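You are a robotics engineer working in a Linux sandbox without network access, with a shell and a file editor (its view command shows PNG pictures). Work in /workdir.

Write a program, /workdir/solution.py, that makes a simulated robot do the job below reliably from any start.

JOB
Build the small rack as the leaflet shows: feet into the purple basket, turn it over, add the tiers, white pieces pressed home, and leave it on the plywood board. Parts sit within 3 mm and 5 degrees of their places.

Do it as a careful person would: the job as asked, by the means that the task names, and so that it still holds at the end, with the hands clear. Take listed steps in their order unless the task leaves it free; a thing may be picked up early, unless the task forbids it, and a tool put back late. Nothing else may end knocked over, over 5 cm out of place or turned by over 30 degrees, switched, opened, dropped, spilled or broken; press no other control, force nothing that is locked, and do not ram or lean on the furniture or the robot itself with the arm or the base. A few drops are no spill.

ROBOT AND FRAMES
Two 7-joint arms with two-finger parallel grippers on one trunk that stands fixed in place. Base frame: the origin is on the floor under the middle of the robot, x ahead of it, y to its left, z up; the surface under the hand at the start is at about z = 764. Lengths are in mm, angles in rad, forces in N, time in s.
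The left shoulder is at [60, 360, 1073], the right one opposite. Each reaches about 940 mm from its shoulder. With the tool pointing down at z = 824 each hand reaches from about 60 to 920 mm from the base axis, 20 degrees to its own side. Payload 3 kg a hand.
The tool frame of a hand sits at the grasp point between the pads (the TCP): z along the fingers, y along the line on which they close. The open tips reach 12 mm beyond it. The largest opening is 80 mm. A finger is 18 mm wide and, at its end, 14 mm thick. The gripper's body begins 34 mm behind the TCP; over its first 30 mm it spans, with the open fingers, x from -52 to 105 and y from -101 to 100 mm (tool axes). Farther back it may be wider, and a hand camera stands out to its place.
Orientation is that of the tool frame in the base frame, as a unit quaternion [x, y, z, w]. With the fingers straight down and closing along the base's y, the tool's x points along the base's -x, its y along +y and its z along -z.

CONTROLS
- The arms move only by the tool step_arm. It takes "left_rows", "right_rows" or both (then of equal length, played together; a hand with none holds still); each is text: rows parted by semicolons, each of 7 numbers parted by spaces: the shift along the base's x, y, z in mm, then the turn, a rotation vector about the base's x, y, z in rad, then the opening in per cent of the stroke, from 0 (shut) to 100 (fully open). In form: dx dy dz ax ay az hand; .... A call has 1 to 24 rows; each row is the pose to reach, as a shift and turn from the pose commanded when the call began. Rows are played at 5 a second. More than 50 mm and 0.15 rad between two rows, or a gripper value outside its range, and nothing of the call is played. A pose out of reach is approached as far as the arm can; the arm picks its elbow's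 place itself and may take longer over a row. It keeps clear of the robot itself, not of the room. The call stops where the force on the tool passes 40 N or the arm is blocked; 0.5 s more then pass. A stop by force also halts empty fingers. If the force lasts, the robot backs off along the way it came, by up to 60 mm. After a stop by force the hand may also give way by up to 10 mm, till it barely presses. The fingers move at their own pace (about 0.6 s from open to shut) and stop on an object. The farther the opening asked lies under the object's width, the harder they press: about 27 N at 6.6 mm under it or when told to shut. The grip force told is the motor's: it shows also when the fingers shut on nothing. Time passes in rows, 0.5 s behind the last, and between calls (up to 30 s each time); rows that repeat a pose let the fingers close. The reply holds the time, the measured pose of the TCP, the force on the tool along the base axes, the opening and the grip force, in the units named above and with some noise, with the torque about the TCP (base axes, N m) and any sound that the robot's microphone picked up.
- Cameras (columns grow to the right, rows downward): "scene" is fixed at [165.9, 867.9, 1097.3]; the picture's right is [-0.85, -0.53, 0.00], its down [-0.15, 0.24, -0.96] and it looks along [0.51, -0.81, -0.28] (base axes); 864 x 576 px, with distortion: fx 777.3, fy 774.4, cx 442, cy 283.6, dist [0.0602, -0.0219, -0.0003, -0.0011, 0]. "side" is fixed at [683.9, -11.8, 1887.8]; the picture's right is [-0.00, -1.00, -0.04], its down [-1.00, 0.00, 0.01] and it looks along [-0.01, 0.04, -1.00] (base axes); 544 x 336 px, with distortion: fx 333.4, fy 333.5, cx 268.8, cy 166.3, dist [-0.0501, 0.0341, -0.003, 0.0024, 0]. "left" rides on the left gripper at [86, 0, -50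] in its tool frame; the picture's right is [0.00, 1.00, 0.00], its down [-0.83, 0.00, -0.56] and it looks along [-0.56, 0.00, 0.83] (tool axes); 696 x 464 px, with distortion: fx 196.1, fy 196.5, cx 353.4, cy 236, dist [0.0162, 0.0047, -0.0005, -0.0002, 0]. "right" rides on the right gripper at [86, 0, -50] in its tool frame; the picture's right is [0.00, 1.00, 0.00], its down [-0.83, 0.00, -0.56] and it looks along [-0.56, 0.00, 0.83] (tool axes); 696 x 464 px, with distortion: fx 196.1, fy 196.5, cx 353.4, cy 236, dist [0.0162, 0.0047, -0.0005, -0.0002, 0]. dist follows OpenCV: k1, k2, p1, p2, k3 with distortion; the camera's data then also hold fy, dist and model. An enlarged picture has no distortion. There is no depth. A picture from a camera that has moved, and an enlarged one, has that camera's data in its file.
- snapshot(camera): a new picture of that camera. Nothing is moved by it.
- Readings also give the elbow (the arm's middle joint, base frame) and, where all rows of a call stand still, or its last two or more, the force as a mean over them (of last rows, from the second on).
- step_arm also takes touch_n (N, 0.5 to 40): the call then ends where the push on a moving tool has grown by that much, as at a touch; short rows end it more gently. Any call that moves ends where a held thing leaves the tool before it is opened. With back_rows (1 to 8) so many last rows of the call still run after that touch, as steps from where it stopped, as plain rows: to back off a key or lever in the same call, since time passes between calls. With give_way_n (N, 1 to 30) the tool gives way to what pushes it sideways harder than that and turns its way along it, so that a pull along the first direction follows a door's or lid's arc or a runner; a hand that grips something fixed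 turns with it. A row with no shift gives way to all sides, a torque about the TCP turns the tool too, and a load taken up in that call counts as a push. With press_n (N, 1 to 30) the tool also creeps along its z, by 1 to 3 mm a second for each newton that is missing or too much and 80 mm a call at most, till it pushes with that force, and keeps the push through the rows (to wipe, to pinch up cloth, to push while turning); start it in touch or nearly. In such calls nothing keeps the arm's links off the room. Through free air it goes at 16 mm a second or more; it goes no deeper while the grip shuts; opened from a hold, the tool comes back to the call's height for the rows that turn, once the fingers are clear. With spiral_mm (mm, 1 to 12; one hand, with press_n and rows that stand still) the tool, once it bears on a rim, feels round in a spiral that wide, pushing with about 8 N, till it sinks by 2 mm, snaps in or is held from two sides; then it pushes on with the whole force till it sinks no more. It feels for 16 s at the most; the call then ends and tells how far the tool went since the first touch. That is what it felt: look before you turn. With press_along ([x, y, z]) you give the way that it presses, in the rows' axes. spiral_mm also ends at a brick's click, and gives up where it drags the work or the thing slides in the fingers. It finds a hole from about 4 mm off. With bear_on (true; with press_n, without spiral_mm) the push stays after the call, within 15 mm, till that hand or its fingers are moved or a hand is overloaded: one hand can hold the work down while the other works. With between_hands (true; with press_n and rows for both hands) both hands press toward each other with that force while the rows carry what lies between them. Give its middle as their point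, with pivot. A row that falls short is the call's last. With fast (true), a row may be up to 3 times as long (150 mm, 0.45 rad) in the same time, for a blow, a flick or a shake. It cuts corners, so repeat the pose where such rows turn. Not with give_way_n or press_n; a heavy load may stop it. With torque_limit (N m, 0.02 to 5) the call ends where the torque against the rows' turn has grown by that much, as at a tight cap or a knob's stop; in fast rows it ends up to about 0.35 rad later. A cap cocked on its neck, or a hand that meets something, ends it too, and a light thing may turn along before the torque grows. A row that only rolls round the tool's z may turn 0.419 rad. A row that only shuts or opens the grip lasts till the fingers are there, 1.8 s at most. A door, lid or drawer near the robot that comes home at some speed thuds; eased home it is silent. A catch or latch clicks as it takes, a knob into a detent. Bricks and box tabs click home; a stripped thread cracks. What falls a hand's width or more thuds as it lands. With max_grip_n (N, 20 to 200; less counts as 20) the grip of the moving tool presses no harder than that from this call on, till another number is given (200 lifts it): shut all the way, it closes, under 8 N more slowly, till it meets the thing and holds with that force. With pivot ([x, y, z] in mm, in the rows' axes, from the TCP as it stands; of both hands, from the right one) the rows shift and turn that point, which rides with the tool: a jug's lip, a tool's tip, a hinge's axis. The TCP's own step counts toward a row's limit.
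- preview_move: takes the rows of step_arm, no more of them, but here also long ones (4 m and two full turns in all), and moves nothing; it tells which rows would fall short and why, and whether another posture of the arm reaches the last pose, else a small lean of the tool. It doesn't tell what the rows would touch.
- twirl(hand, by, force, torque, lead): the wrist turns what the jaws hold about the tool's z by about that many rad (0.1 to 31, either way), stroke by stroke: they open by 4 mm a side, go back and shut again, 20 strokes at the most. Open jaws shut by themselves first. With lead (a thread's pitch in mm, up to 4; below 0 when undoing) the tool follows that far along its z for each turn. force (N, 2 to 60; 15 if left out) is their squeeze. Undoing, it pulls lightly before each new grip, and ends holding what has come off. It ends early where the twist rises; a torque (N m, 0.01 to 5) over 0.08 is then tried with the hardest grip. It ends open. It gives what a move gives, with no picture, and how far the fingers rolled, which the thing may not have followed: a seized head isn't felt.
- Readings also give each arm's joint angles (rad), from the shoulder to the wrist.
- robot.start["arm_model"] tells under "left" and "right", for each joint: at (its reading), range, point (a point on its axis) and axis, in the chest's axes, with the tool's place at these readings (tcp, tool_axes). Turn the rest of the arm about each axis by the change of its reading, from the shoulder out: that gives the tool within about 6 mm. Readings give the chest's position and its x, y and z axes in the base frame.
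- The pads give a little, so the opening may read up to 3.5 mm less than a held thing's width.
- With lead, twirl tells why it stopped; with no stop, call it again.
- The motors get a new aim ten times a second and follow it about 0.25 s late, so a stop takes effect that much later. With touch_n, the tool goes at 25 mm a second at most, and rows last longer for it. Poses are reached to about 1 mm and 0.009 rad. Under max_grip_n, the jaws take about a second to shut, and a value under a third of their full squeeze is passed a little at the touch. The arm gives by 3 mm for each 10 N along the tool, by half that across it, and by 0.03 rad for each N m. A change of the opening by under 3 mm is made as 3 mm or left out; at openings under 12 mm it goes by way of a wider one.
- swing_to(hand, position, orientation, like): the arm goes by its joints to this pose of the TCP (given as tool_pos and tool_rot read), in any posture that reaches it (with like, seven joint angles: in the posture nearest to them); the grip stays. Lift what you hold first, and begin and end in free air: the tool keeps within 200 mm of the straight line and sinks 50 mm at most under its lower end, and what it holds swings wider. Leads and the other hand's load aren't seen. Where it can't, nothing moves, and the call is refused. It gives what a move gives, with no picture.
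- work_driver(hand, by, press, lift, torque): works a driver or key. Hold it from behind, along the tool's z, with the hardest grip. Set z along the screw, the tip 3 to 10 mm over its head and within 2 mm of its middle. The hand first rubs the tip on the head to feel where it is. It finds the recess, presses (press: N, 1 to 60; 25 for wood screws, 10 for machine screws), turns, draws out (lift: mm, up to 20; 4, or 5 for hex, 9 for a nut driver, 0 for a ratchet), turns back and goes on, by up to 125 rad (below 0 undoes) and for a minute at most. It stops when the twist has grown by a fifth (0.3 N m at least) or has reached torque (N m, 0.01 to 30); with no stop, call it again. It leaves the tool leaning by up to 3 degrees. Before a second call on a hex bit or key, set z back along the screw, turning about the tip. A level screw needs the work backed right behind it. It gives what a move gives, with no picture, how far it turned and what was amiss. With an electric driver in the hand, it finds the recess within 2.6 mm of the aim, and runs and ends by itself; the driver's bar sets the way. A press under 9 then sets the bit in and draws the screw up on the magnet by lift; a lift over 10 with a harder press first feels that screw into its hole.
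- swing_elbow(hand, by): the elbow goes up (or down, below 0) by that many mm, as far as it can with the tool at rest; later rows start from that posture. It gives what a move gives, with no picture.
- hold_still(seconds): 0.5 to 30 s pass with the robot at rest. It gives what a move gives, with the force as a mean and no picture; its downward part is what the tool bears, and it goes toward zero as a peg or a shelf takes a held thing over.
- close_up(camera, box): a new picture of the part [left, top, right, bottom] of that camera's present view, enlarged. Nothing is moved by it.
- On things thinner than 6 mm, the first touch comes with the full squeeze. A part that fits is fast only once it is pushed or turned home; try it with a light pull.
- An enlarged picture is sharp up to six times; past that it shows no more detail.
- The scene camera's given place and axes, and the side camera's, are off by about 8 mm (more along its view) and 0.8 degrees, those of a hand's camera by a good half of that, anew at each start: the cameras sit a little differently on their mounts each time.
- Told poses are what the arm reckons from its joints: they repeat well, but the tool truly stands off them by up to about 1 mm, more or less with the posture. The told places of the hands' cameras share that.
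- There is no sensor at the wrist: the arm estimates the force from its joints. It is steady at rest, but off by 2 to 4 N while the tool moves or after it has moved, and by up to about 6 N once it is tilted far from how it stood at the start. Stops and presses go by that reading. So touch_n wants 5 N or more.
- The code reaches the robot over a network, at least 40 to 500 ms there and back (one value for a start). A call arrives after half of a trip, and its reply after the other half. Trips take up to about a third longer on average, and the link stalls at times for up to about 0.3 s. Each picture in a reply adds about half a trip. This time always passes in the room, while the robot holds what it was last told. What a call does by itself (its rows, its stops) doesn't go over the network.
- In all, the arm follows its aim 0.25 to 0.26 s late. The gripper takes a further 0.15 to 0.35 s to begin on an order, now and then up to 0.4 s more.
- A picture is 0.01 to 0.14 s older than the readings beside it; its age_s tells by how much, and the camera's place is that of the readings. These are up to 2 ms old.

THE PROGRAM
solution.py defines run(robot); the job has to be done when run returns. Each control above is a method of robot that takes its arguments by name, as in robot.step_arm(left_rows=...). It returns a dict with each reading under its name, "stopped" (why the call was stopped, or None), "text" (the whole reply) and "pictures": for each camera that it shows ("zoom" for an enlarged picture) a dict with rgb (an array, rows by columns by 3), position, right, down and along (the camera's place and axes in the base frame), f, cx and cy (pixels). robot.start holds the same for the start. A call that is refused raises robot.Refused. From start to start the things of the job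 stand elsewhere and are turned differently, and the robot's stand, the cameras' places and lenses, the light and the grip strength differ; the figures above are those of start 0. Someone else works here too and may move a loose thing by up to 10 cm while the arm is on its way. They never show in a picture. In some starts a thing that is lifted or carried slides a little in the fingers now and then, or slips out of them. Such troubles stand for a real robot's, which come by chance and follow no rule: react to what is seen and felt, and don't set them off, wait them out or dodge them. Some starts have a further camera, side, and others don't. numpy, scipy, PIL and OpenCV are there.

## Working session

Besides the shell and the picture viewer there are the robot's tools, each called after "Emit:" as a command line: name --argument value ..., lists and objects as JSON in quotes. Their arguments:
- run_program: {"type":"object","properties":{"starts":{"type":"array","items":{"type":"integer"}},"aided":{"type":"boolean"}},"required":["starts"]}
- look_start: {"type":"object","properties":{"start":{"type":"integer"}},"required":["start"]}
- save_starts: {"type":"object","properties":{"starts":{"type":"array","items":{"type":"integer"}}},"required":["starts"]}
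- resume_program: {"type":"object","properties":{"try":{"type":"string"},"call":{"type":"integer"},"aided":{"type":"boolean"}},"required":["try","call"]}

Start 0 reads:
t: 0.0
left_tool_pos: [569.0, 156.6, 1061.9]
left_tool_rot: [0.0, 1.0, 0.0, 0.0]
left_contact_force: [0.0, 0.0, 0.0]
left_moment: [0.0, 0.0, 0.0]
left_finger_gap: 80.1
left_gripper_force: 0.1
left_joint angles: [0.305, 0.01, 0.075, 2.08, -0.002, 1.051, 0.38]
left_elbow: [140.0, 328.0, 1387.9]
right_tool_pos: [581.9, -330.5, 1077.3]
right_tool_rot: [0.001, 1.0, 0.0, 0.0]
right_contact_force: [0.0, 0.0, 0.0]
right_moment: [0.0, 0.0, 0.0]
right_finger_gap: 80.1
right_gripper_force: 0.0
right_joint angles: [0.017, -0.079, 0.038, 2.145, 0.003, 1.073, 0.056]
right_elbow: [116.9, -356.2, 1394.1]
chest position: [-0.2, 0.0, 1073.1]
chest axes: [[1.0, -0.0002, 0.0], [0.0002, 1.0, 0.0], [0.0, 0.0, 1.0]]
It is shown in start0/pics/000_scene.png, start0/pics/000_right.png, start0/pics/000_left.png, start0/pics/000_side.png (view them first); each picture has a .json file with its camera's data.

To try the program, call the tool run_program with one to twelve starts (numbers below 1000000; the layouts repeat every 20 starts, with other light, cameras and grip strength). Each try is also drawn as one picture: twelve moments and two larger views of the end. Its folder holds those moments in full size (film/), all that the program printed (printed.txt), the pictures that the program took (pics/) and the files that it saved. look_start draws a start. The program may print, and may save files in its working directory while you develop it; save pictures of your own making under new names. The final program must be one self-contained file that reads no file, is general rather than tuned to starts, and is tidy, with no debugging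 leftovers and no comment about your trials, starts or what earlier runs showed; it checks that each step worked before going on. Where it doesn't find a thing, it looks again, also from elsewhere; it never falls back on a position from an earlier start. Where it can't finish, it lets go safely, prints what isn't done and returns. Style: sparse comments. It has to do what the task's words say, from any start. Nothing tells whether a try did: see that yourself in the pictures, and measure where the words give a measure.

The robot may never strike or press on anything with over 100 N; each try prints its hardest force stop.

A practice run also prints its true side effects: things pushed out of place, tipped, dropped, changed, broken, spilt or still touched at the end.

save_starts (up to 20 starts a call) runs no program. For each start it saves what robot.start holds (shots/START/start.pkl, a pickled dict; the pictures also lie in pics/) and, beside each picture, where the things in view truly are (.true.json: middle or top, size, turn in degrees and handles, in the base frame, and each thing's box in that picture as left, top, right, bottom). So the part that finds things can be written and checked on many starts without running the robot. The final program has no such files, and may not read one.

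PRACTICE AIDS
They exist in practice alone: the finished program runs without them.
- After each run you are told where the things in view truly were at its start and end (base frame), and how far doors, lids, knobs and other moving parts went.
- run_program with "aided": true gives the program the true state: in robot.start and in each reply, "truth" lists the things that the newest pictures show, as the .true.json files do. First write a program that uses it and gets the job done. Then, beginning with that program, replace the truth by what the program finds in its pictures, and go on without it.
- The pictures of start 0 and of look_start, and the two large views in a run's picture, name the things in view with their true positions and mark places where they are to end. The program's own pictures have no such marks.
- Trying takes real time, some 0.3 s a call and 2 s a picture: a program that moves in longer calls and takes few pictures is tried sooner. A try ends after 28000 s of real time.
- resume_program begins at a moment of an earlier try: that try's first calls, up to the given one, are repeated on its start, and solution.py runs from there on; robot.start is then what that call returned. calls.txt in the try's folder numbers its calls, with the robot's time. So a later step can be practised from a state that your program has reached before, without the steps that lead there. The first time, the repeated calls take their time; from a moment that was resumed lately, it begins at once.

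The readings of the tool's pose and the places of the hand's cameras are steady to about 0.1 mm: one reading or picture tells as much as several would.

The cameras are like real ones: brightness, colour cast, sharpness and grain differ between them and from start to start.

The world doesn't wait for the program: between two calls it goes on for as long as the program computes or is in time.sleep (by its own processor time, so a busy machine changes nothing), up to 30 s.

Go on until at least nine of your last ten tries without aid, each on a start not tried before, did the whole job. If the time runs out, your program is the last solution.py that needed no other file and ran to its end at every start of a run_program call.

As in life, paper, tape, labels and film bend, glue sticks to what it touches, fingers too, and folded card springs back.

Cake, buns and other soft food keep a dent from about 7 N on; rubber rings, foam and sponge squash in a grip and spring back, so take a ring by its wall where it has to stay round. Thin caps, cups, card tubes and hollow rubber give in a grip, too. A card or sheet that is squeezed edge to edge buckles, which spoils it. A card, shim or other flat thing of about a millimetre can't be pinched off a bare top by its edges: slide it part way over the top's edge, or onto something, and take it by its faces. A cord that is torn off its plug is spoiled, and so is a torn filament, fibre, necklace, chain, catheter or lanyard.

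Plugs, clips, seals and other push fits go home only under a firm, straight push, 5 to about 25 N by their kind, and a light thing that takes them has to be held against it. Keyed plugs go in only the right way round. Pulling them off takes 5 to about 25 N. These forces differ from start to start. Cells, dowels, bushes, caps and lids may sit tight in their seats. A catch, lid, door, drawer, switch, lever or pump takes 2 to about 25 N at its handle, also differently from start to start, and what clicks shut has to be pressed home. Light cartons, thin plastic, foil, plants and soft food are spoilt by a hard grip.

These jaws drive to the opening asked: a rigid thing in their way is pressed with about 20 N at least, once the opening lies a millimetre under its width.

```bash
cd /workdir; ls -laR . | head -50; cat start0/pics/*.json; nproc; free -g; python3 -V; pip list 2>/dev/null
```

```text
.:
total 16
drwxr-xr-x  4 agent agent 4096 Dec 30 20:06 .
drwxr-xr-x 22 root  root  4096 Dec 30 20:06 ..
drwxr-xr-x  2 agent agent 4096 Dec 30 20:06 pics
drwxr-xr-x  3 agent agent 4096 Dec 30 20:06 start0

./pics:
total 8
drwxr-xr-x 2 agent agent 4096 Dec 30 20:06 .
drwxr-xr-x 4 agent agent 4096 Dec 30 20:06 ..

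./start0:
total 12
drwxr-xr-x 3 agent agent 4096 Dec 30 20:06 .
drwxr-xr-x 4 agent agent 4096 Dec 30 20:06 ..
drwxr-xr-x 2 agent agent 4096 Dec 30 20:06 pics

./start0/pics:
total 1952
drwxr-xr-x 2 agent agent   4096 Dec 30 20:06 .
drwxr-xr-x 3 agent agent   4096 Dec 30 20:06 ..
-rw-r--r-- 1 agent agent    269 Jan  1  1970 000_left.json
-rw-r--r-- 1 agent agent 450253 Jan  1  1970 000_left.png
-rw-r--r-- 1 agent agent    273 Jan  1  1970 000_right.json
-rw-r--r-- 1 agent agent 415740 Jan  1  1970 000_right.png
-rw-r--r-- 1 agent agent    277 Jan  1  1970 000_scene.json
-rw-r--r-- 1 agent agent 805552 Jan  1  1970 000_scene.png
-rw-r--r-- 1 agent agent    272 Jan  1  1970 000_side.json
-rw-r--r-- 1 agent agent 296166 Jan  1  1970 000_side.png
{"position": [483.0, 156.5, 1112.1], "right": [-0.0013, 1.0, 0.0004], "down": [0.8271, 0.0009, 0.562], "along": [0.562, 0.001, -0.8271], "f": 196.1, "cx": 353.4, "cy": 236.0, "fy": 196.5, "dist": [0.0162, 0.0047, -0.0005, -0.0002, 0], "model": "radial", "age_s": 0.082}{"position": [495.2, -331.1, 1127.7], "right": [0.0004, 1.0, 0.0008], "down": [0.8269, -0.0008, 0.5623], "along": [0.5623, 0.0004, -0.8269], "f": 196.1, "cx": 353.4, "cy": 236.0, "fy": 196.5, "dist": [0.0162, 0.0047, -0.0005, -0.0002, 0], "model": "radial", "age_s": 0.077}{"position": [165.9, 867.9, 1097.3], "right": [-0.8498, -0.5271, 0.0], "down": [-0.1499, 0.2417, -0.9587], "along": [0.5054, -0.8147, -0.2844], "f": 777.3, "cx": 442.0, "cy": 283.6, "fy": 774.4, "dist": [0.0602, -0.0219, -0.0003, -0.0011, 0], "model": "radial", "age_s": 0.087}{"position": [683.9, -11.8, 1887.8], "right": [-0.0002, -0.9993, -0.0379], "down": [-1.0, 0.0, 0.0063], "along": [-0.0063, 0.0379, -0.9993], "f": 333.4, "cx": 268.8, "cy": 166.3, "fy": 333.5, "dist": [-0.0501, 0.0341, -0.003, 0.0024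, 0], "model": "radial", "age_s": 0.101}2
               total        used        free      shared  buff/cache   available
Mem:               3           0           3           0           0           3
Swap:              0           0           0
Python 3.13.15
```

View /workdir/start0/pics/000_scene.png

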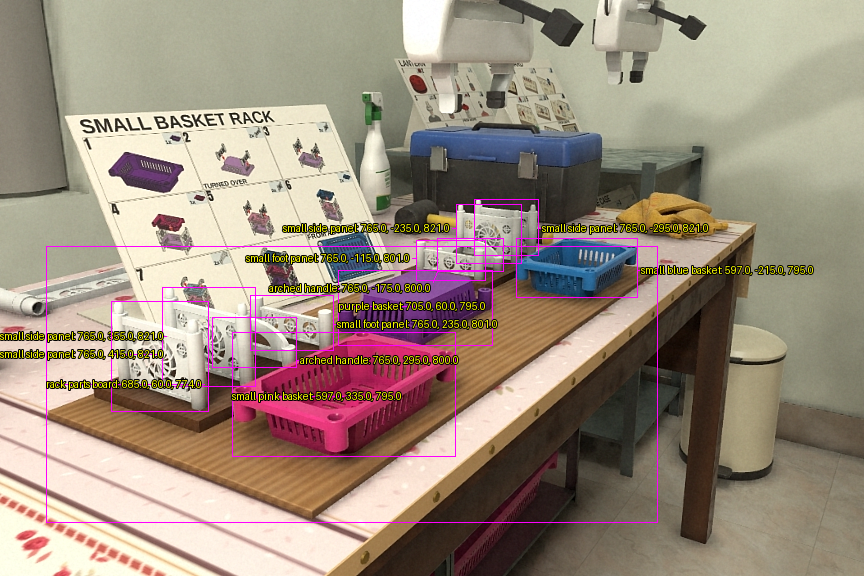

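View /workdir/start0/pics/000_right.png

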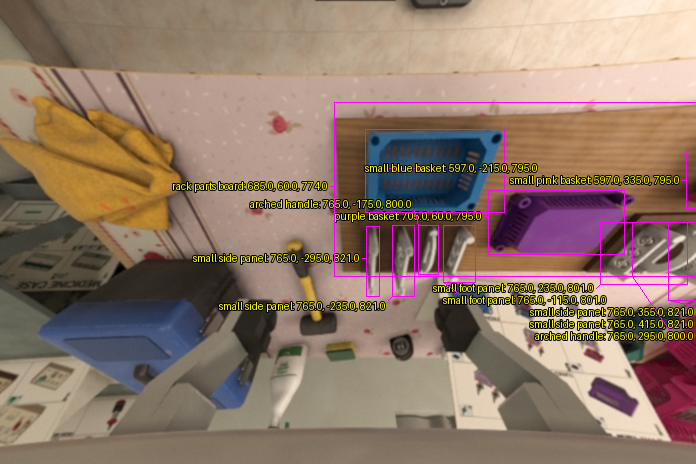

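View /workdir/start0/pics/000_left.png

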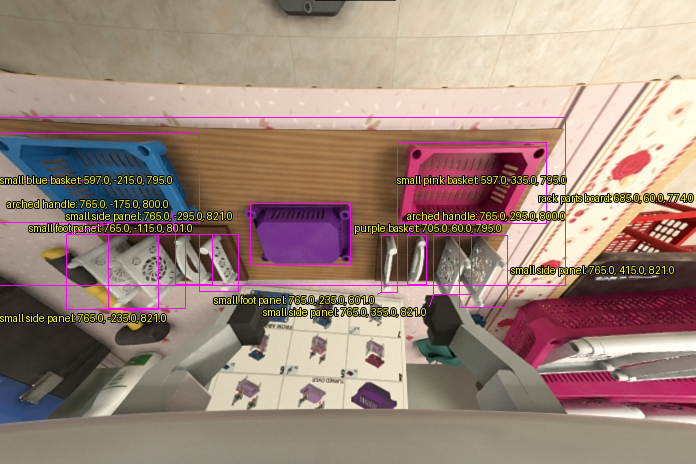

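View /workdir/start0/pics/000_side.png

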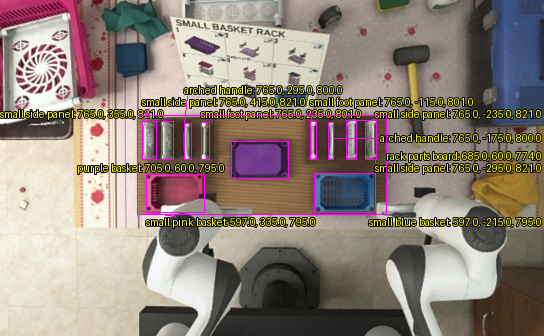

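Emit:
save_starts --starts '[0,1,2,3,4,5,6,7,8,9,10,11,12,13,14,15,16,17,18,19]'

```text
shots/0: start.pkl, pics/000_scene.true.json, pics/000_right.true.json, pics/000_left.true.json, pics/000_side.true.json
shots/1: start.pkl, pics/000_scene.true.json, pics/000_right.true.json, pics/000_left.true.json, pics/000_side.true.json
shots/2: start.pkl, pics/000_scene.true.json, pics/000_right.true.json, pics/000_left.true.json, pics/000_side.true.json
shots/3: start.pkl, pics/000_scene.true.json, pics/000_right.true.json, pics/000_left.true.json, pics/000_side.true.json
shots/4: start.pkl, pics/000_scene.true.json, pics/000_right.true.json, pics/000_left.true.json, pics/000_side.true.json
shots/5: start.pkl, pics/000_scene.true.json, pics/000_right.true.json, pics/000_left.true.json, pics/000_side.true.json
shots/6: start.pkl, pics/000_scene.true.json, pics/000_right.true.json, pics/000_left.true.json, pics/000_side.true.json
shots/7: start.pkl, pics/000_scene.true.json, pics/000_right.true.json, pics/000_left.true.json, pics/000_side.true.json
shots/8: start.pkl, pics/000_scene.true.json, pics/000_right.true.json, pics/000_left.true.json, pics/000_side.true.json
shots/9: start.pkl, pics/000_scene.true.json, pics/000_right.true.json, pics/000_left.true.json, pics/000_side.true.json
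shots/10: start.pkl, pics/000_scene.true.json, pics/000_right.true.json, pics/000_left.true.json, pics/000_side.true.json
shots/11: start.pkl, pics/000_scene.true.json, pics/000_right.true.json, pics/000_left.true.json, pics/000_side.true.json
shots/12: start.pkl, pics/000_scene.true.json, pics/000_right.true.json, pics/000_left.true.json, pics/000_side.true.json
shots/13: start.pkl, pics/000_scene.true.json, pics/000_right.true.json, pics/000_left.true.json, pics/000_side.true.json
shots/14: start.pkl, pics/000_scene.true.json, pics/000_right.true.json, pics/000_left.true.json, pics/000_side.true.json
shots/15: start.pkl, pics/000_scene.true.json, pics/000_right.true.json, pics/000_left.true.json, pics/000_side.true.json
shots/16: start.pkl, pics/000_scene.true.json, pics/000_right.true.json, pics/000_left.true.json, pics/000_side.true.json
shots/17: start.pkl, pics/000_scene.true.json, pics/000_right.true.json, pics/000_left.true.json, pics/000_side.true.json
shots/18: start.pkl, pics/000_scene.true.json, pics/000_right.true.json, pics/000_left.true.json, pics/000_side.true.json
shots/19: start.pkl, pics/000_scene.true.json, pics/000_right.true.json, pics/000_left.true.json, pics/000_side.true.json
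```

```bash
cd /workdir; ls shots/0 shots/0/pics; cat shots/0/pics/000_left.true.json; echo; python3 -c "
import pickle
d=pickle.load(open('shots/0/start.pkl','rb'))
for k,v in d.items():
    if k=='pictures':
        for c,p in v.items(): print(c,{a:(b if a!='rgb' else b.shape) for a,b in p.items()})
    else: print(k,':',v)
import numpy,scipy,cv2,PIL
print(numpy.__version__,scipy.__version__,cv2.__version__,PIL.__version__)
"; which gcc g++ cc; python3 -c "import matplotlib"; python3 -c "import numba"
```

```text
shots/0:
pics
start.pkl

shots/0/pics:
000_left.json
000_left.png
000_left.true.json
000_right.json
000_right.png
000_right.true.json
000_scene.json
000_scene.png
000_scene.true.json
000_side.json
000_side.png
000_side.true.json
{"time_s": 0.0, "things": [{"name": "plywood board", "top": [685.0, 60.0, 772.0], "size": [840.0, 330.0], "yaw": -90.0}, {"name": "purple basket", "centre": [705.0, 60.0, 795.0], "size": [189.0, 123.0, 46.0], "yaw": -90.0, "tilt": 180, "foot_top_z": [772.0, 818.0], "box": [250, 203, 350, 264]}, {"name": "small pink basket", "centre": [597.0, 335.0, 795.0], "size": [189.0, 123.0, 46.0], "yaw": -90.0, "tilt": 0, "foot_top_z": [772.0, 818.0], "box": [397, 142, 546, 223]}, {"name": "small blue basket", "centre": [597.0, -215.0, 795.0], "size": [189.0, 123.0, 46.0], "yaw": -90.0, "tilt": 0, "foot_top_z": [772.0, 818.0], "box": [-12, 133, 199, 222]}, {"name": "small foot panel", "centre": [765.0, 235.0, 801.0], "size": [15.0, 119.0, 56.0], "yaw": -90.0, "tilt": 0, "foot_top_z": [773.0, 829.0], "box": [381, 235, 397, 292]}, {"name": "small foot panel", "centre": [765.0, -115.0, 801.0], "size": [15.0, 119.0, 56.0], "yaw": -90.0, "tilt": 0, "foot_top_z": [773.0, 829.0], "box": [199, 234, 238, 291]}, {"name": "small side panel", "centre": [765.0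, 355.0, 821.0], "size": [15.0, 119.0, 96.0], "yaw": -90.0, "tilt": 0, "foot_top_z": [773.0, 869.0], "box": [433, 235, 471, 294]}, {"name": "small side panel", "centre": [765.0, -235.0, 821.0], "size": [15.0, 119.0, 96.0], "yaw": -90.0, "tilt": 0, "foot_top_z": [773.0, 869.0], "box": [108, 234, 185, 308]}, {"name": "small side panel", "centre": [765.0, 415.0, 821.0], "size": [15.0, 119.0, 96.0], "yaw": -90.0, "tilt": 0, "foot_top_z": [773.0, 869.0], "box": [459, 235, 507, 307]}, {"name": "small side panel", "centre": [765.0, -295.0, 821.0], "size": [15.0, 119.0, 96.0], "yaw": -90.0, "tilt": 0, "foot_top_z": [773.0, 869.0], "box": [66, 234, 158, 309]}, {"name": "arched handle", "centre": [765.0, 295.0, 800.0], "size": [15.0, 119.0, 54.0], "yaw": -90.0, "tilt": 0, "foot_top_z": [773.0, 827.0], "box": [407, 235, 426, 284]}, {"name": "arched handle", "centre": [765.0, -175.0, 800.0], "size": [15.0, 119.0, 54.0], "yaw": -90.0, "tilt": 0, "foot_top_z": [773.0, 827.0], "box": [175, 234, 212, 284]}, {"name": "rack parts board", "centre": [685.0, 60.0, 774.0], "size": [840.0, 330.0, 20.0], "yaw": -90.0, "tilt": 0, "foot_top_z": [764.0, 784.0], "box": [-18, 117, 565, 285]}]}
stopped : None
text : t: 0.0
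left_tool_pos: [569.0, 156.6, 1061.9]
left_tool_rot: [0.0, 1.0, 0.0, 0.0]
left_contact_force: [0.0, 0.0, 0.0]
left_moment: [0.0, 0.0, 0.0]
left_finger_gap: 80.1
left_gripper_force: 0.1
left_joint angles: [0.305, 0.01, 0.075, 2.08, -0.002, 1.051, 0.38]
left_elbow: [140.0, 328.0, 1387.9]
right_tool_pos: [581.9, -330.5, 1077.3]
right_tool_rot: [0.001, 1.0, 0.0, 0.0]
right_contact_force: [0.0, 0.0, 0.0]
right_moment: [0.0, 0.0, 0.0]
right_finger_gap: 80.1
right_gripper_force: 0.0
right_joint angles: [0.017, -0.079, 0.038, 2.145, 0.003, 1.073, 0.056]
right_elbow: [116.9, -356.2, 1394.1]
chest position: [-0.2, 0.0, 1073.1]
chest axes: [[1.0, -0.0002, 0.0], [0.0002, 1.0, 0.0], [0.0, 0.0, 1.0]]
t : 0.0
left_tool_pos : [569.0, 156.6, 1061.9]
left_tool_rot : [0.0, 1.0, 0.0, 0.0]
left_contact_force : [0.0, 0.0, 0.0]
left_moment : [0.0, 0.0, 0.0]
left_finger_gap : 80.1
left_gripper_force : 0.1
left_joint angles : [0.305, 0.01, 0.075, 2.08, -0.002, 1.051, 0.38]
left_elbow : [140.0, 328.0, 1387.9]
right_tool_pos : [581.9, -330.5, 1077.3]
right_tool_rot : [0.001, 1.0, 0.0, 0.0]
right_contact_force : [0.0, 0.0, 0.0]
right_moment : [0.0, 0.0, 0.0]
right_finger_gap : 80.1
right_gripper_force : 0.0
right_joint angles : [0.017, -0.079, 0.038, 2.145, 0.003, 1.073, 0.056]
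right_elbow : [116.9, -356.2, 1394.1]
chest position : [-0.2, 0.0, 1073.1]
chest axes : [[1.0, -0.0002, 0.0], [0.0002, 1.0, 0.0], [0.0, 0.0, 1.0]]
scene {'position': array([ 165.9,  867.9, 1097.3]), 'right': array([-0.8498, -0.5271,  0.    ]), 'down': array([-0.1499,  0.2417, -0.9587]), 'along': array([ 0.5054, -0.8147, -0.2844]), 'f': 777.3, 'cx': 442.0, 'cy': 283.6, 'fy': 774.4, 'dist': array([ 0.0602, -0.0219, -0.0003, -0.0011,  0.    ]), 'model': 'radial', 'age_s': 0.087, 'rgb': (576, 864, 3)}
right {'position': array([ 495.2, -331.1, 1127.7]), 'right': array([4.e-04, 1.e+00, 8.e-04]), 'down': array([ 8.269e-01, -8.000e-04,  5.623e-01]), 'along': array([ 5.623e-01,  4.000e-04, -8.269e-01]), 'f': 196.1, 'cx': 353.4, 'cy': 236.0, 'fy': 196.5, 'dist': array([ 0.0162,  0.0047, -0.0005, -0.0002,  0.    ]), 'model': 'radial', 'age_s': 0.077, 'rgb': (464, 696, 3)}
left {'position': array([ 483. ,  156.5, 1112.1]), 'right': array([-1.3e-03,  1.0e+00,  4.0e-04]), 'down': array([0.8271, 0.0009, 0.562 ]), 'along': array([ 0.562 ,  0.001 , -0.8271]), 'f': 196.1, 'cx': 353.4, 'cy': 236.0, 'fy': 196.5, 'dist': array([ 0.0162,  0.0047, -0.0005, -0.0002,  0.    ]), 'model': 'radial', 'age_s': 0.082, 'rgb': (464, 696, 3)}
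side {'position': array([ 683.9,  -11.8, 1887.8]), 'right': array([-2.000e-04, -9.993e-01, -3.790e-02]), 'down': array([-1.    ,  0.    ,  0.0063]), 'along': array([-0.0063,  0.0379, -0.9993]), 'f': 333.4, 'cx': 268.8, 'cy': 166.3, 'fy': 333.5, 'dist': array([-0.0501,  0.0341, -0.003 ,  0.0024,  0.    ]), 'model': 'radial', 'age_s': 0.101, 'rgb': (336, 544, 3)}
arm_model : {'left': {'at': [0.30543, 0.011, 0.07487, 2.08026, -0.00087, 1.05016, 0.38101], 'range': [[-2.86234, 2.86234], [-1.72788, 1.72788], [-2.86234, 2.86234], [0.10472, 3.03687], [-2.86234, 2.86234], [-0.57596, 3.12414], [-3.64774, 2.07694]], 'point': [[60.0, 360.0, 0.0], [60.0, 360.0, 0.0], [63.3, 359.0, 316.0], [139.9, 328.4, 315.1], [487.3, 189.4, 195.7], [487.3, 189.4, 195.7], [569.1, 156.7, 88.8]], 'axis': [[0.0, 0.0, -1.0], [0.3006, 0.9537, 0.0], [-0.0104, 0.0033, -0.9999], [0.3711, 0.9286, -0.0008], [-0.8056, 0.3223, 0.4972], [0.3715, 0.9284, 0.0], [-0.0003, 0.0002, 1.0]], 'slides': [False, False, False, False, False, False, False], 'tcp': [569.1, 156.7, -11.2], 'tool_axes': [[-1.0, -0.0004, -0.0003], [-0.0004, 1.0, -0.0002], [0.0003, -0.0002, -1.0]]}, 'right': {'at': [0.01763, -0.07819, 0.03805, 2.14553, 0.00384, 1.07338, 0.05515], 'range': [[-2.86234, 2.86234], [-1.72788, 1.72788], [-2.86234, 2.86234], [0.10472, 3.03687], [-2.86234, 2.86234], [-0.57596, 3.12414], [-3.64774, 2.07694]], 'point': [[60.0, -360.0, 0.0], [60.0, -360.0, 0.0], [35.3, -360.4, 315.0], [117.5, -355.8, 321.5], [493.8, -335.2, 211.1], [493.8, -335.2, 211.1], [581.8, -330.5, 104.1]], 'axis': [[0.0, 0.0, 1.0], [-0.0177, 0.9998, 0.0], [-0.078, -0.0014, 0.997], [-0.0556, 0.9985, -0.003], [0.8779, 0.0474, -0.4764], [-0.0538, 0.9986, 0.0003], [0.0007, 0.0004, -1.0]], 'slides': [False, False, False, False, False, False, False], 'tcp':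 [581.8, -330.4, 4.1], 'tool_axes': [[-1.0, 0.0014, -0.0007], [0.0014, 1.0, 0.0004], [0.0007, 0.0004, -1.0]]}}
2.3.5 1.16.1 4.12.0 12.3.0which: no gcc in (/usr/local/sbin:/usr/local/bin:/usr/sbin:/usr/bin:/sbin:/bin)
which: no g++ in (/usr/local/sbin:/usr/local/bin:/usr/sbin:/usr/bin:/sbin:/bin)
which: no cc in (/usr/local/sbin:/usr/local/bin:/usr/sbin:/usr/bin:/sbin:/bin)
Traceback (most recent call last):
  File "<string>", line 1, in <module>
    import matplotlib
ModuleNotFoundError: No module named 'matplotlib'
Traceback (most recent call last):
  File "<string>", line 1, in <module>
    import numba
ModuleNotFoundError: No module named 'numba'
```

```bash
cd /workdir; python3 -c "
import pickle,json,glob
for s in range(20):
    d=pickle.load(open(f'shots/{s}/start.pkl','rb'))
    print('==',s,list(d['pictures']),d['left_tool_pos'],d['right_tool_pos'],d['chest position'], d['pictures']['scene']['position'], d['pictures']['left']['f'],d['pictures']['left']['rgb'].shape,d['pictures']['scene']['rgb'].shape)
    seen={}
    for f in glob.glob(f'shots/{s}/pics/*.true.json'):
        for t in json.load(open(f))['things']:
            seen[(t['name'],tuple(t.get('centre',t.get('top'))))]=t
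    for k,t in sorted(seen.items()):
        print('   ',t['name'],k[1],t['size'],t['yaw'],t.get('tilt'))
"
```

```text
== 0 ['scene', 'right', 'left', 'side'] [569.0, 156.6, 1061.9] [581.9, -330.5, 1077.3] [-0.2, 0.0, 1073.1] [ 165.9  867.9 1097.3] 196.1 (464, 696, 3) (576, 864, 3)
    arched handle (765.0, -175.0, 800.0) [15.0, 119.0, 54.0] -90.0 0
    arched handle (765.0, 295.0, 800.0) [15.0, 119.0, 54.0] -90.0 0
    plywood board (685.0, 60.0, 772.0) [840.0, 330.0] -90.0 None
    purple basket (705.0, 60.0, 795.0) [189.0, 123.0, 46.0] -90.0 180
    rack parts board (685.0, 60.0, 774.0) [840.0, 330.0, 20.0] -90.0 0
    small blue basket (597.0, -215.0, 795.0) [189.0, 123.0, 46.0] -90.0 0
    small foot panel (765.0, -115.0, 801.0) [15.0, 119.0, 56.0] -90.0 0
    small foot panel (765.0, 235.0, 801.0) [15.0, 119.0, 56.0] -90.0 0
    small pink basket (597.0, 335.0, 795.0) [189.0, 123.0, 46.0] -90.0 0
    small side panel (765.0, -295.0, 821.0) [15.0, 119.0, 96.0] -90.0 0
    small side panel (765.0, -235.0, 821.0) [15.0, 119.0, 96.0] -90.0 0
    small side panel (765.0, 355.0, 821.0) [15.0, 119.0, 96.0] -90.0 0
    small side panel (765.0, 415.0, 821.0) [15.0, 119.0, 96.0] -90.0 0
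== 1 ['scene', 'right', 'left', 'side'] [655.3, 193.0, 1059.1] [509.0, -245.2, 1046.8] [-0.1, 0.1, 1073.1] [ 275.1  949.1 1321.7] 196.1 (464, 696, 3) (576, 864, 3)
    arched handle (665.0, -125.0, 800.0) [15.0, 119.0, 54.0] -90.0 0
    arched handle (665.0, 345.0, 800.0) [15.0, 119.0, 54.0] -90.0 0
    plywood board (585.0, 110.0, 772.0) [840.0, 330.0] -90.0 None
    purple basket (605.0, 110.0, 795.0) [189.0, 123.0, 46.0] -90.0 180
    rack leaflet (889.0, 122.0, 897.0) [420.0, 193.0, 265.0] -90.0 0
    rack parts board (585.0, 110.0, 774.0) [840.0, 330.0, 20.0] -90.0 0
    small blue basket (497.0, -165.0, 795.0) [189.0, 123.0, 46.0] -90.0 0
    small foot panel (665.0, -65.0, 801.0) [15.0, 119.0, 56.0] -90.0 0
    small foot panel (665.0, 285.0, 801.0) [15.0, 119.0, 56.0] -90.0 0
    small pink basket (497.0, 385.0, 795.0) [189.0, 123.0, 46.0] -90.0 0
    small side panel (665.0, -245.0, 821.0) [15.0, 119.0, 96.0] -90.0 0
    small side panel (665.0, -185.0, 821.0) [15.0, 119.0, 96.0] -90.0 0
    small side panel (665.0, 405.0, 821.0) [15.0, 119.0, 96.0] -90.0 0
    small side panel (665.0, 465.0, 821.0) [15.0, 119.0, 96.0] -90.0 0
== 2 ['scene', 'right', 'left', 'side'] [551.8, 227.5, 1006.7] [470.3, -211.0, 1084.4] [0.0, 0.1, 1073.3] [ 128.2  992.2 1214.8] 196.1 (464, 696, 3) (576, 864, 3)
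    arched handle (715.0, -25.0, 800.0) [15.0, 119.0, 54.0] -90.0 0
    arched handle (715.0, 445.0, 800.0) [15.0, 119.0, 54.0] -90.0 0
    plywood board (635.0, 210.0, 772.0) [840.0, 330.0] -90.0 None
    purple basket (655.0, 210.0, 795.0) [189.0, 123.0, 46.0] -90.0 180
    rack leaflet (963.0, 148.0, 897.0) [420.0, 193.0, 265.0] -92.0 0
    rack parts board (635.0, 210.0, 774.0) [840.0, 330.0, 20.0] -90.0 0
    small blue basket (547.0, -65.0, 795.0) [189.0, 123.0, 46.0] -90.0 0
    small foot panel (715.0, 35.0, 801.0) [15.0, 119.0, 56.0] -90.0 0
    small foot panel (715.0, 385.0, 801.0) [15.0, 119.0, 56.0] -90.0 0
    small pink basket (547.0, 485.0, 795.0) [189.0, 123.0, 46.0] -90.0 0
    small side panel (715.0, -145.0, 821.0) [15.0, 119.0, 96.0] -90.0 0
    small side panel (715.0, -85.0, 821.0) [15.0, 119.0, 96.0] -90.0 0
    small side panel (715.0, 505.0, 821.0) [15.0, 119.0, 96.0] -90.0 0
    small side panel (715.0, 565.0, 821.0) [15.0, 119.0, 96.0] -90.0 0
== 3 ['scene', 'right', 'left', 'side'] [513.9, 237.0, 1085.5] [596.4, -284.8, 1077.9] [0.2, 0.1, 1072.9] [ 415.6 1021.5 1231.7] 196.1 (464, 696, 3) (576, 864, 3)
    arched handle (715.0, -75.0, 800.0) [15.0, 119.0, 54.0] -90.0 0
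    arched handle (715.0, 395.0, 800.0) [15.0, 119.0, 54.0] -90.0 0
    plywood board (635.0, 160.0, 772.0) [840.0, 330.0] -90.0 None
    purple basket (655.0, 160.0, 795.0) [189.0, 123.0, 46.0] -90.0 180
    rack parts board (635.0, 160.0, 774.0) [840.0, 330.0, 20.0] -90.0 0Traceback (most recent call last):
  File "<string>", line 11, in <module>
    print('   ',t['name'],k[1],t['size'],t['yaw'],t.get('tilt'))
                               ~^^^^^^^^
KeyError: 'size'
```

View /workdir/shots/0/pics/000_scene.png

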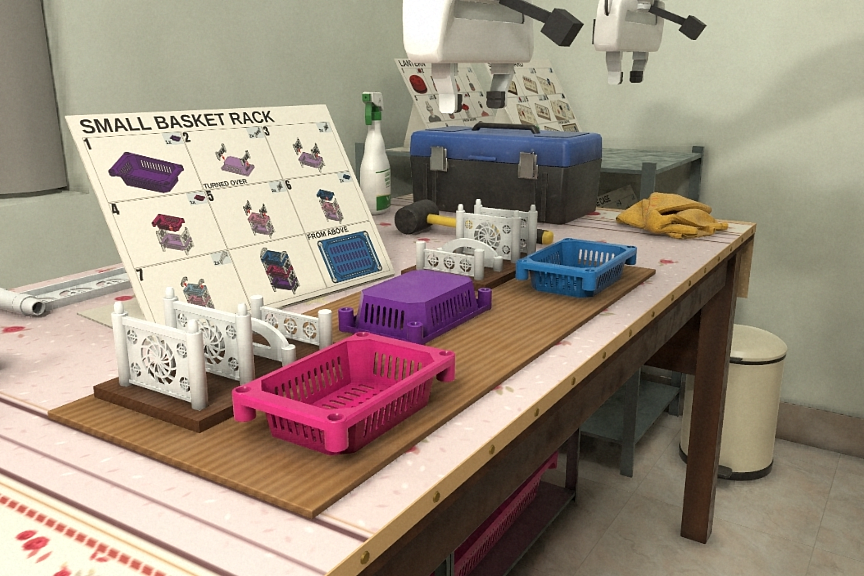

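```bash
cd /workdir; python3 -c "
import pickle,json,glob
for s in range(20):
    d=pickle.load(open(f'shots/{s}/start.pkl','rb'))
    print('==',s,list(d['pictures']),d['left_tool_pos'],d['right_tool_pos'],d['chest position'], d['pictures']['scene']['position'], d['pictures']['left']['f'],d['pictures']['scene']['f'])
    seen={}
    for f in glob.glob(f'shots/{s}/pics/*.true.json'):
        for t in json.load(open(f))['things']:
            seen[(t['name'],tuple(t.get('centre',t.get('top',[]))))]=t
    b=[t for k,t in seen.items() if k[0]=='plywood board'][0]
    o=b['top']
    print('  board',o,b['yaw'])
    print('   ',' '.join('%s(%d,%d,%d|%d,%s)'%(t['name'].replace('small ','')[:6],k[1][0]-o[0],k[1][1]-o[1],k[1][2]-o[2],t['yaw'],t.get('tilt')) if 'size' in t else str(t) for k,t in sorted(seen.items()) if 'board' not in k[0]))
"
```

```text
== 0 ['scene', 'right', 'left', 'side'] [569.0, 156.6, 1061.9] [581.9, -330.5, 1077.3] [-0.2, 0.0, 1073.1] [ 165.9  867.9 1097.3] 196.1 777.3
  board [685.0, 60.0, 772.0] -90.0
    arched(80,-235,28|-90,0) arched(80,235,28|-90,0) purple(20,0,23|-90,180) blue b(-88,-275,23|-90,0) foot p(80,-175,29|-90,0) foot p(80,175,29|-90,0) pink b(-88,275,23|-90,0) side p(80,-355,49|-90,0) side p(80,-295,49|-90,0) side p(80,295,49|-90,0) side p(80,355,49|-90,0)
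== 1 ['scene', 'right', 'left', 'side'] [655.3, 193.0, 1059.1] [509.0, -245.2, 1046.8] [-0.1, 0.1, 1073.1] [ 275.1  949.1 1321.7] 196.1 602.8
  board [585.0, 110.0, 772.0] -90.0
    arched(80,-235,28|-90,0) arched(80,235,28|-90,0) purple(20,0,23|-90,180) rack l(304,12,125|-90,0) blue b(-88,-275,23|-90,0) foot p(80,-175,29|-90,0) foot p(80,175,29|-90,0) pink b(-88,275,23|-90,0) side p(80,-355,49|-90,0) side p(80,-295,49|-90,0) side p(80,295,49|-90,0) side p(80,355,49|-90,0)
== 2 ['scene', 'right', 'left', 'side'] [551.8, 227.5, 1006.7] [470.3, -211.0, 1084.4] [0.0, 0.1, 1073.3] [ 128.2  992.2 1214.8] 196.1 696.4
  board [635.0, 210.0, 772.0] -90.0
    arched(80,-235,28|-90,0) arched(80,235,28|-90,0) purple(20,0,23|-90,180) rack l(328,-62,125|-92,0) blue b(-88,-275,23|-90,0) foot p(80,-175,29|-90,0) foot p(80,175,29|-90,0) pink b(-88,275,23|-90,0) side p(80,-355,49|-90,0) side p(80,-295,49|-90,0) side p(80,295,49|-90,0) side p(80,355,49|-90,0)
== 3 ['scene', 'right', 'left', 'side'] [513.9, 237.0, 1085.5] [596.4, -284.8, 1077.9] [0.2, 0.1, 1072.9] [ 415.6 1021.5 1231.7] 196.1 619.6
  board [635.0, 160.0, 772.0] -90.0
    arched(80,-235,28|-90,0) arched(80,235,28|-90,0) purple(20,0,23|-90,180) {'name': 'right tool box catch', 'centre': [838.0, -527.0, 896.0], 'handles': [[838.0, -520.0, 913.0]], 'moves': 'turns', 'axis': [-1.0, 0.0, 0.0], 'pivot': [838.0, -533.0, 866.0], 'now': 0.0, 'shut_open': [0.0, 100.0], 'box': [-29, 317, 5, 346]} blue b(-88,-275,23|-90,0) foot p(80,-175,29|-90,0) foot p(80,175,29|-90,0) pink b(-88,275,23|-90,0) side p(80,-355,49|-90,0) side p(80,-295,49|-90,0) side p(80,295,49|-90,0) side p(80,355,49|-90,0)
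== 4 ['scene', 'right', 'left', 'side'] [522.0, 249.4, 1021.8] [568.1, -250.0, 1086.5] [0.0, -0.0, 1073.1] [  66.9 -564.2 1300.8] 196.1 777.3
  board [585.0, 210.0, 772.0] -90.0
    arched(80,-235,28|-90,0) arched(80,235,28|-90,0) purple(20,0,23|-90,180) rack l(277,-35,125|-90,0) {'name': 'right tool box catch', 'centre': [788.0, -477.0, 896.0], 'handles': [[788.0, -470.0, 913.0]], 'moves': 'turns', 'axis': [-1.0, 0.0, 0.0], 'pivot': [788.0, -483.0, 866.0], 'now': 0.0, 'shut_open': [0.0, 100.0]} rubber(225,-510,21|6,0) blue b(-88,-275,23|-90,0) foot p(80,-175,29|-90,0) foot p(80,175,29|-90,0) pink b(-88,275,23|-90,0) side p(80,-355,49|-90,0) side p(80,-295,49|-90,0) side p(80,295,49|-90,0) side p(80,355,49|-90,0)
== 5 ['scene', 'right', 'left', 'side'] [510.8, 189.3, 1046.3] [478.7, -219.4, 1043.9] [-0.1, 0.0, 1073.0] [ 101.6 1345.1 1181. ] 196.1 777.3
  board [635.0, 160.0, 772.0] -90.0
    arched(80,-235,28|-90,0) arched(80,235,28|-90,0) purple(20,0,23|-90,180) blue b(-88,-275,23|-90,0) foot p(80,-175,29|-90,0) foot p(80,175,29|-90,0) pink b(-88,275,23|-90,0) side p(80,-355,49|-90,0) side p(80,-295,49|-90,0) side p(80,295,49|-90,0) side p(80,355,49|-90,0)
== 6 ['scene', 'right', 'left', 'side'] [548.7, 168.5, 1009.3] [457.0, -255.6, 1080.5] [-0.1, 0.1, 1073.1] [ 288.6  989.1 1314.8] 196.1 614.0
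  board [635.0, 160.0, 772.0] -90.0
    arched(80,-235,28|-90,0) arched(80,235,28|-90,0) purple(20,0,23|-90,180) rack l(307,-22,125|-91,0) blue b(-88,-275,23|-90,0) foot p(80,-175,29|-90,0) foot p(80,175,29|-90,0) pink b(-88,275,23|-90,0) side p(80,-355,49|-90,0) side p(80,-295,49|-90,0) side p(80,295,49|-90,0) side p(80,355,49|-90,0)
== 7 ['scene', 'right', 'left', 'side'] [532.9, 311.2, 1043.8] [614.4, -173.9, 1033.4] [-0.0, 0.2, 1073.3] [ -68.5  998.1 1131.1] 196.1 774.4
  board [535.0, 260.0, 772.0] -90.0
    arched(80,-235,28|-90,0) arched(80,235,28|-90,0) purple(20,0,23|-90,180) rack l(310,-72,125|-86,0) {'name': 'right tool box catch', 'centre': [738.0, -427.0, 896.0], 'handles': [[738.0, -420.0, 913.0]], 'moves': 'turns', 'axis': [-1.0, 0.0, 0.0], 'pivot': [738.0, -433.0, 866.0], 'now': 0.0, 'shut_open': [0.0, 100.0]} rubber(225,-510,21|6,0) blue b(-88,-275,23|-90,0) foot p(80,-175,29|-90,0) foot p(80,175,29|-90,0) pink b(-88,275,23|-90,0) side p(80,-355,49|-90,0) side p(80,-295,49|-90,0) side p(80,295,49|-90,0) side p(80,355,49|-90,0)
== 8 ['scene', 'right', 'left', 'side'] [588.2, 210.0, 1086.5] [644.7, -254.5, 1087.7] [-0.1, -0.0, 1072.8] [-134.4 1244.1 1242.3] 196.1 777.3
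  board [585.0, 210.0, 772.0] -90.0
    arched(80,-235,28|-90,0) arched(80,235,28|-90,0) purple(20,0,23|-90,180) rack l(305,98,125|-86,0) {'name': 'right tool box catch', 'centre': [788.0, -477.0, 896.0], 'handles': [[788.0, -470.0, 913.0]], 'moves': 'turns', 'axis': [-1.0, 0.0, 0.0], 'pivot': [788.0, -483.0, 866.0], 'now': 0.0, 'shut_open': [0.0, 100.0]} rubber(225,-510,21|6,0) blue b(-88,-275,23|-90,0) foot p(80,-175,29|-90,0) foot p(80,175,29|-90,0) pink b(-88,275,23|-90,0) side p(80,-355,49|-90,0) side p(80,-295,49|-90,0) side p(80,295,49|-90,0) side p(80,355,49|-90,0)
== 9 ['scene', 'right', 'left', 'side'] [511.8, 132.9, 1027.2] [626.2, -296.6, 1112.6] [-0.0, -0.1, 1073.2] [ 371.9  983.2 1291.4] 196.1 581.0
  board [635.0, 160.0, 772.0] -90.0
    arched(80,-235,28|-90,0) arched(80,235,28|-90,0) purple(20,0,23|-90,180) {'name': 'right tool box catch', 'centre': [838.0, -527.0, 896.0], 'handles': [[838.0, -520.0, 913.0]], 'moves': 'turns', 'axis': [-1.0, 0.0, 0.0], 'pivot': [838.0, -533.0, 866.0], 'now': 0.0, 'shut_open': [0.0, 100.0], 'box': [-33, 349, 19, 392]} blue b(-88,-275,23|-90,0) foot p(80,-175,29|-90,0) foot p(80,175,29|-90,0) pink b(-88,275,23|-90,0) side p(80,-355,49|-90,0) side p(80,-295,49|-90,0) side p(80,295,49|-90,0) side p(80,355,49|-90,0)
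== 10 ['scene', 'right', 'left', 'side'] [553.3, 283.1, 1067.2] [560.7, -231.2, 1058.3] [-0.0, -0.0, 1072.9] [ 253.8 1010.  1186.4] 196.1 687.5
  board [735.0, 210.0, 772.0] -90.0
    arched(80,-235,28|-90,0) arched(80,235,28|-90,0) purple(20,0,23|-90,180) blue b(-88,-275,23|-90,0) foot p(80,-175,29|-90,0) foot p(80,175,29|-90,0) pink b(-88,275,23|-90,0) side p(80,-355,49|-90,0) side p(80,-295,49|-90,0) side p(80,295,49|-90,0) side p(80,355,49|-90,0)
== 11 ['scene', 'right', 'left', 'side'] [632.5, 111.8, 1031.4] [588.8, -329.4, 1032.9] [0.0, 0.1, 1072.9] [ 152.7 1203.3 1421.3] 196.1 777.3
  board [585.0, 60.0, 772.0] -90.0
    arched(80,-235,28|-90,0) arched(80,235,28|-90,0) purple(20,0,23|-90,180) rack l(331,-117,125|-90,0) {'name': 'right tool box catch', 'centre': [788.0, -627.0, 896.0], 'handles': [[788.0, -620.0, 913.0]], 'moves': 'turns', 'axis': [-1.0, 0.0, 0.0], 'pivot': [788.0, -633.0, 866.0], 'now': 0.0, 'shut_open': [0.0, 100.0]} rubber(225,-510,21|6,0) blue b(-88,-275,23|-90,0) foot p(80,-175,29|-90,0) foot p(80,175,29|-90,0) pink b(-88,275,23|-90,0) side p(80,-355,49|-90,0) side p(80,-295,49|-90,0) side p(80,295,49|-90,0) side p(80,355,49|-90,0)
== 12 ['scene', 'right', 'left', 'side'] [500.5, 289.0, 1064.6] [600.4, -271.3, 1064.2] [-0.0, -0.1, 1073.1] [  66.9 -538.8 1150.5] 196.1 777.3
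  board [685.0, 210.0, 772.0] -90.0
    arched(80,-235,28|-90,0) arched(80,235,28|-90,0) purple(20,0,23|-90,180) {'name': 'right tool box catch', 'centre': [888.0, -477.0, 896.0], 'handles': [[888.0, -470.0, 913.0]], 'moves': 'turns', 'axis': [-1.0, 0.0, 0.0], 'pivot': [888.0, -483.0, 866.0], 'now': 0.0, 'shut_open': [0.0, 100.0], 'box': [-32, 346, 16, 383]} blue b(-88,-275,23|-90,0) foot p(80,-175,29|-90,0) foot p(80,175,29|-90,0) pink b(-88,275,23|-90,0) side p(80,-355,49|-90,0) side p(80,-295,49|-90,0) side p(80,295,49|-90,0) side p(80,355,49|-90,0) {'name': 'yellow t-shirt', 'centre': [612.0, -600.0, 786.0], 'corners': [[718.0, -569.0, 774.0], [556.0, -484.0, 769.0], [501.0, -618.0, 779.0], [615.0, -696.0, 781.0]], 'top_z': 829.0, 'own_corners': [[561.0, -623.0, 767.0], [616.0, -594.0, 766.0], [644.0, -662.0, 765.0], [568.0, -485.0, 765.0]], 'lies_open': 0.22, 'neck': [657.0, -565.0, 766.0]}
== 13 ['scene', 'right', 'left', 'side'] [506.2, 144.0, 1075.8] [523.3, -241.1, 1014.3] [0.0, 0.1, 1073.0] [  -2.7  773.2 1332.8] 196.1 726.1
  board [635.0, 110.0, 772.0] -90.0
    arched(80,-235,28|-90,0) arched(80,235,28|-90,0) purple(20,0,23|-90,180) blue b(-88,-275,23|-90,0) foot p(80,-175,29|-90,0) foot p(80,175,29|-90,0) pink b(-88,275,23|-90,0) side p(80,-355,49|-90,0) side p(80,-295,49|-90,0) side p(80,295,49|-90,0) side p(80,355,49|-90,0)
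== 14 ['scene', 'right', 'left', 'side'] [495.3, 146.5, 1108.9] [536.9, -283.3, 1100.3] [0.0, -0.1, 1072.8] [  20.1  908.1 1173.3] 196.1 713.3
  board [585.0, 160.0, 772.0] -90.0
    arched(80,-235,28|-90,0) arched(80,235,28|-90,0) purple(20,0,23|-90,180) {'name': 'right tool box catch', 'centre': [788.0, -527.0, 896.0], 'handles': [[788.0, -520.0, 913.0]], 'moves': 'turns', 'axis': [-1.0, 0.0, 0.0], 'pivot': [788.0, -533.0, 866.0], 'now': 0.0, 'shut_open': [0.0, 100.0], 'box': [-9, 297, 50, 331]} blue b(-88,-275,23|-90,0) foot p(80,-175,29|-90,0) foot p(80,175,29|-90,0) pink b(-88,275,23|-90,0) side p(80,-355,49|-90,0) side p(80,-295,49|-90,0) side p(80,295,49|-90,0) side p(80,355,49|-90,0)
== 15 ['scene', 'right', 'left', 'side'] [510.9, 153.2, 1020.9] [595.7, -296.9, 1036.3] [-0.1, -0.1, 1072.9] [  40.   939.2 1121. ] 196.1 777.3
  board [585.0, 160.0, 772.0] -90.0
    arched(80,-235,28|-90,0) arched(80,235,28|-90,0) purple(20,0,23|-90,180) rack l(281,-37,125|-89,0) {'name': 'right tool box catch', 'centre': [788.0, -527.0, 896.0], 'handles': [[788.0, -520.0, 913.0]], 'moves': 'turns', 'axis': [-1.0, 0.0, 0.0], 'pivot': [788.0, -533.0, 866.0], 'now': 0.0, 'shut_open': [0.0, 100.0]} rubber(225,-510,21|6,0) blue b(-88,-275,23|-90,0) foot p(80,-175,29|-90,0) foot p(80,175,29|-90,0) pink b(-88,275,23|-90,0) side p(80,-355,49|-90,0) side p(80,-295,49|-90,0) side p(80,295,49|-90,0) side p(80,355,49|-90,0)
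== 16 ['scene', 'right', 'left', 'side'] [574.5, 234.9, 1066.2] [603.3, -327.0, 1003.4] [-0.1, 0.0, 1072.9] [ 219.8  858.1 1251.6] 196.1 699.6
  board [735.0, 110.0, 772.0] -90.0
    arched(80,-235,28|-90,0) arched(80,235,28|-90,0) purple(20,0,23|-90,180) {'name': 'right tool box catch', 'centre': [938.0, -577.0, 896.0], 'handles': [[938.0, -570.0, 913.0]], 'moves': 'turns', 'axis': [-1.0, 0.0, 0.0], 'pivot': [938.0, -583.0, 866.0], 'now': 0.0, 'shut_open': [0.0, 100.0], 'box': [-30, 338, -9, 358]} blue b(-88,-275,23|-90,0) foot p(80,-175,29|-90,0) foot p(80,175,29|-90,0) pink b(-88,275,23|-90,0) side p(80,-355,49|-90,0) side p(80,-295,49|-90,0) side p(80,295,49|-90,0) side p(80,355,49|-90,0) {'name': 'yellow t-shirt', 'centre': [662.0, -700.0, 786.0], 'corners': [[768.0, -669.0, 774.0], [606.0, -584.0, 769.0], [551.0, -718.0, 779.0], [665.0, -796.0, 781.0]], 'top_z': 829.0, 'own_corners': [[611.0, -724.0, 767.0], [666.0, -694.0, 766.0], [694.0, -762.0, 765.0], [618.0, -585.0, 765.0]], 'lies_open': 0.22, 'neck': [707.0, -665.0, 766.0]}
== 17 ['scene', 'right', 'left', 'side'] [608.7, 191.2, 1020.8] [552.9, -233.6, 1087.7] [-0.1, -0.1, 1073.0] [ 229.9 -654.2 1219.9] 196.1 777.3
  board [685.0, 160.0, 772.0] -90.0
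    arched(80,-235,28|-90,0) arched(80,235,28|-90,0) purple(20,0,23|-90,180) rack l(309,-30,125|-85,0) blue b(-88,-275,23|-90,0) foot p(80,-175,29|-90,0) foot p(80,175,29|-90,0) pink b(-88,275,23|-90,0) side p(80,-355,49|-90,0) side p(80,-295,49|-90,0) side p(80,295,49|-90,0) side p(80,355,49|-90,0)
== 18 ['scene', 'right', 'left', 'side'] [537.5, 274.5, 1076.8] [464.2, -232.5, 1060.8] [-0.1, 0.2, 1073.0] [ 321.5 1081.1 1083.6] 196.1 734.9
  board [685.0, 210.0, 772.0] -90.0
    arched(80,-235,28|-90,0) arched(80,235,28|-90,0) purple(20,0,23|-90,180) blue b(-88,-275,23|-90,0) foot p(80,-175,29|-90,0) foot p(80,175,29|-90,0) pink b(-88,275,23|-90,0) side p(80,-355,49|-90,0) side p(80,-295,49|-90,0) side p(80,295,49|-90,0) side p(80,355,49|-90,0)
== 19 ['scene', 'right', 'left', 'side'] [539.0, 229.6, 1017.8] [488.4, -282.6, 1110.4] [-0.1, 0.0, 1073.1] [  194.5 -1053.8  1157.8] 196.1 777.3
  board [685.0, 160.0, 772.0] -90.0
    arched(80,-235,28|-90,0) arched(80,235,28|-90,0) purple(20,0,23|-90,180) blue b(-88,-275,23|-90,0) foot p(80,-175,29|-90,0) foot p(80,175,29|-90,0) pink b(-88,275,23|-90,0) side p(80,-355,49|-90,0) side p(80,-295,49|-90,0) side p(80,295,49|-90,0) side p(80,355,49|-90,0)
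```

Emit:
look_start --start 7

```text
t: 0.0
left_tool_pos: [532.9, 311.2, 1043.8]
left_tool_rot: [0.0, 1.0, 0.0, 0.0]
left_contact_force: [0.0, 0.0, 0.0]
left_moment: [0.0, 0.0, 0.0]
left_finger_gap: 80.1
left_gripper_force: 0.1
left_joint angles: [0.023, -0.185, 0.077, 2.353, 0.017, 0.972, 0.089]
left_elbow: [83.0, 353.2, 1399.1]
right_tool_pos: [614.4, -173.9, 1033.4]
right_tool_rot: [-0.001, 1.0, 0.0, 0.0]
right_contact_force: [0.0, 0.0, 0.0]
right_moment: [0.0, 0.0, 0.0]
right_finger_gap: 80.1
right_gripper_force: 0.0
right_joint angles: [0.246, 0.145, 0.08, 1.984, -0.014, 1.012, 0.333]
right_elbow: [181.8, -322.9, 1373.8]
chest position: [-0.0, 0.2, 1073.3]
chest axes: [[1.0, -0.0002, 0.0], [0.0002, 1.0, 0.0], [0.0, 0.0, 1.0]]
pictures: runs/002_start7/pics/000_scene.png, runs/002_start7/pics/000_right.png, runs/002_start7/pics/000_left.png, runs/002_start7/pics/000_side.png
```

```bash
cd /workdir; cat > solution.py <<'EOF'
import numpy as np, pickle
from PIL import Image
def run(robot):
    boxes={'leaf':[60,95,400,330],'a':[70,110,200,200],'b':[170,110,300,200],'c':[250,105,380,195],'d':[100,185,230,275],'e':[190,175,320,265],'f':[270,165,400,255],'g':[120,245,250,335],'h':[210,230,340,320],'i':[280,215,410,305],
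     'pan':[90,270,270,430],'pan2':[200,270,350,380],'pink':[220,320,470,470],'purple':[330,255,500,360],'far':[400,190,560,290],'blue':[500,225,650,310]}
    for k,b in boxes.items():
        r=robot.close_up(camera='scene',box=b)
        p=r['pictures']['zoom']
        print(k,p['rgb'].shape,{a:v for a,v in p.items() if a!='rgb'})
        Image.fromarray(p['rgb']).save(f'z_{k}.png')
        pickle.dump(p,open(f'z_{k}.pkl','wb'))
    print(r['text'])
    print(dir(robot))
EOF
```

```text
(no output)
```

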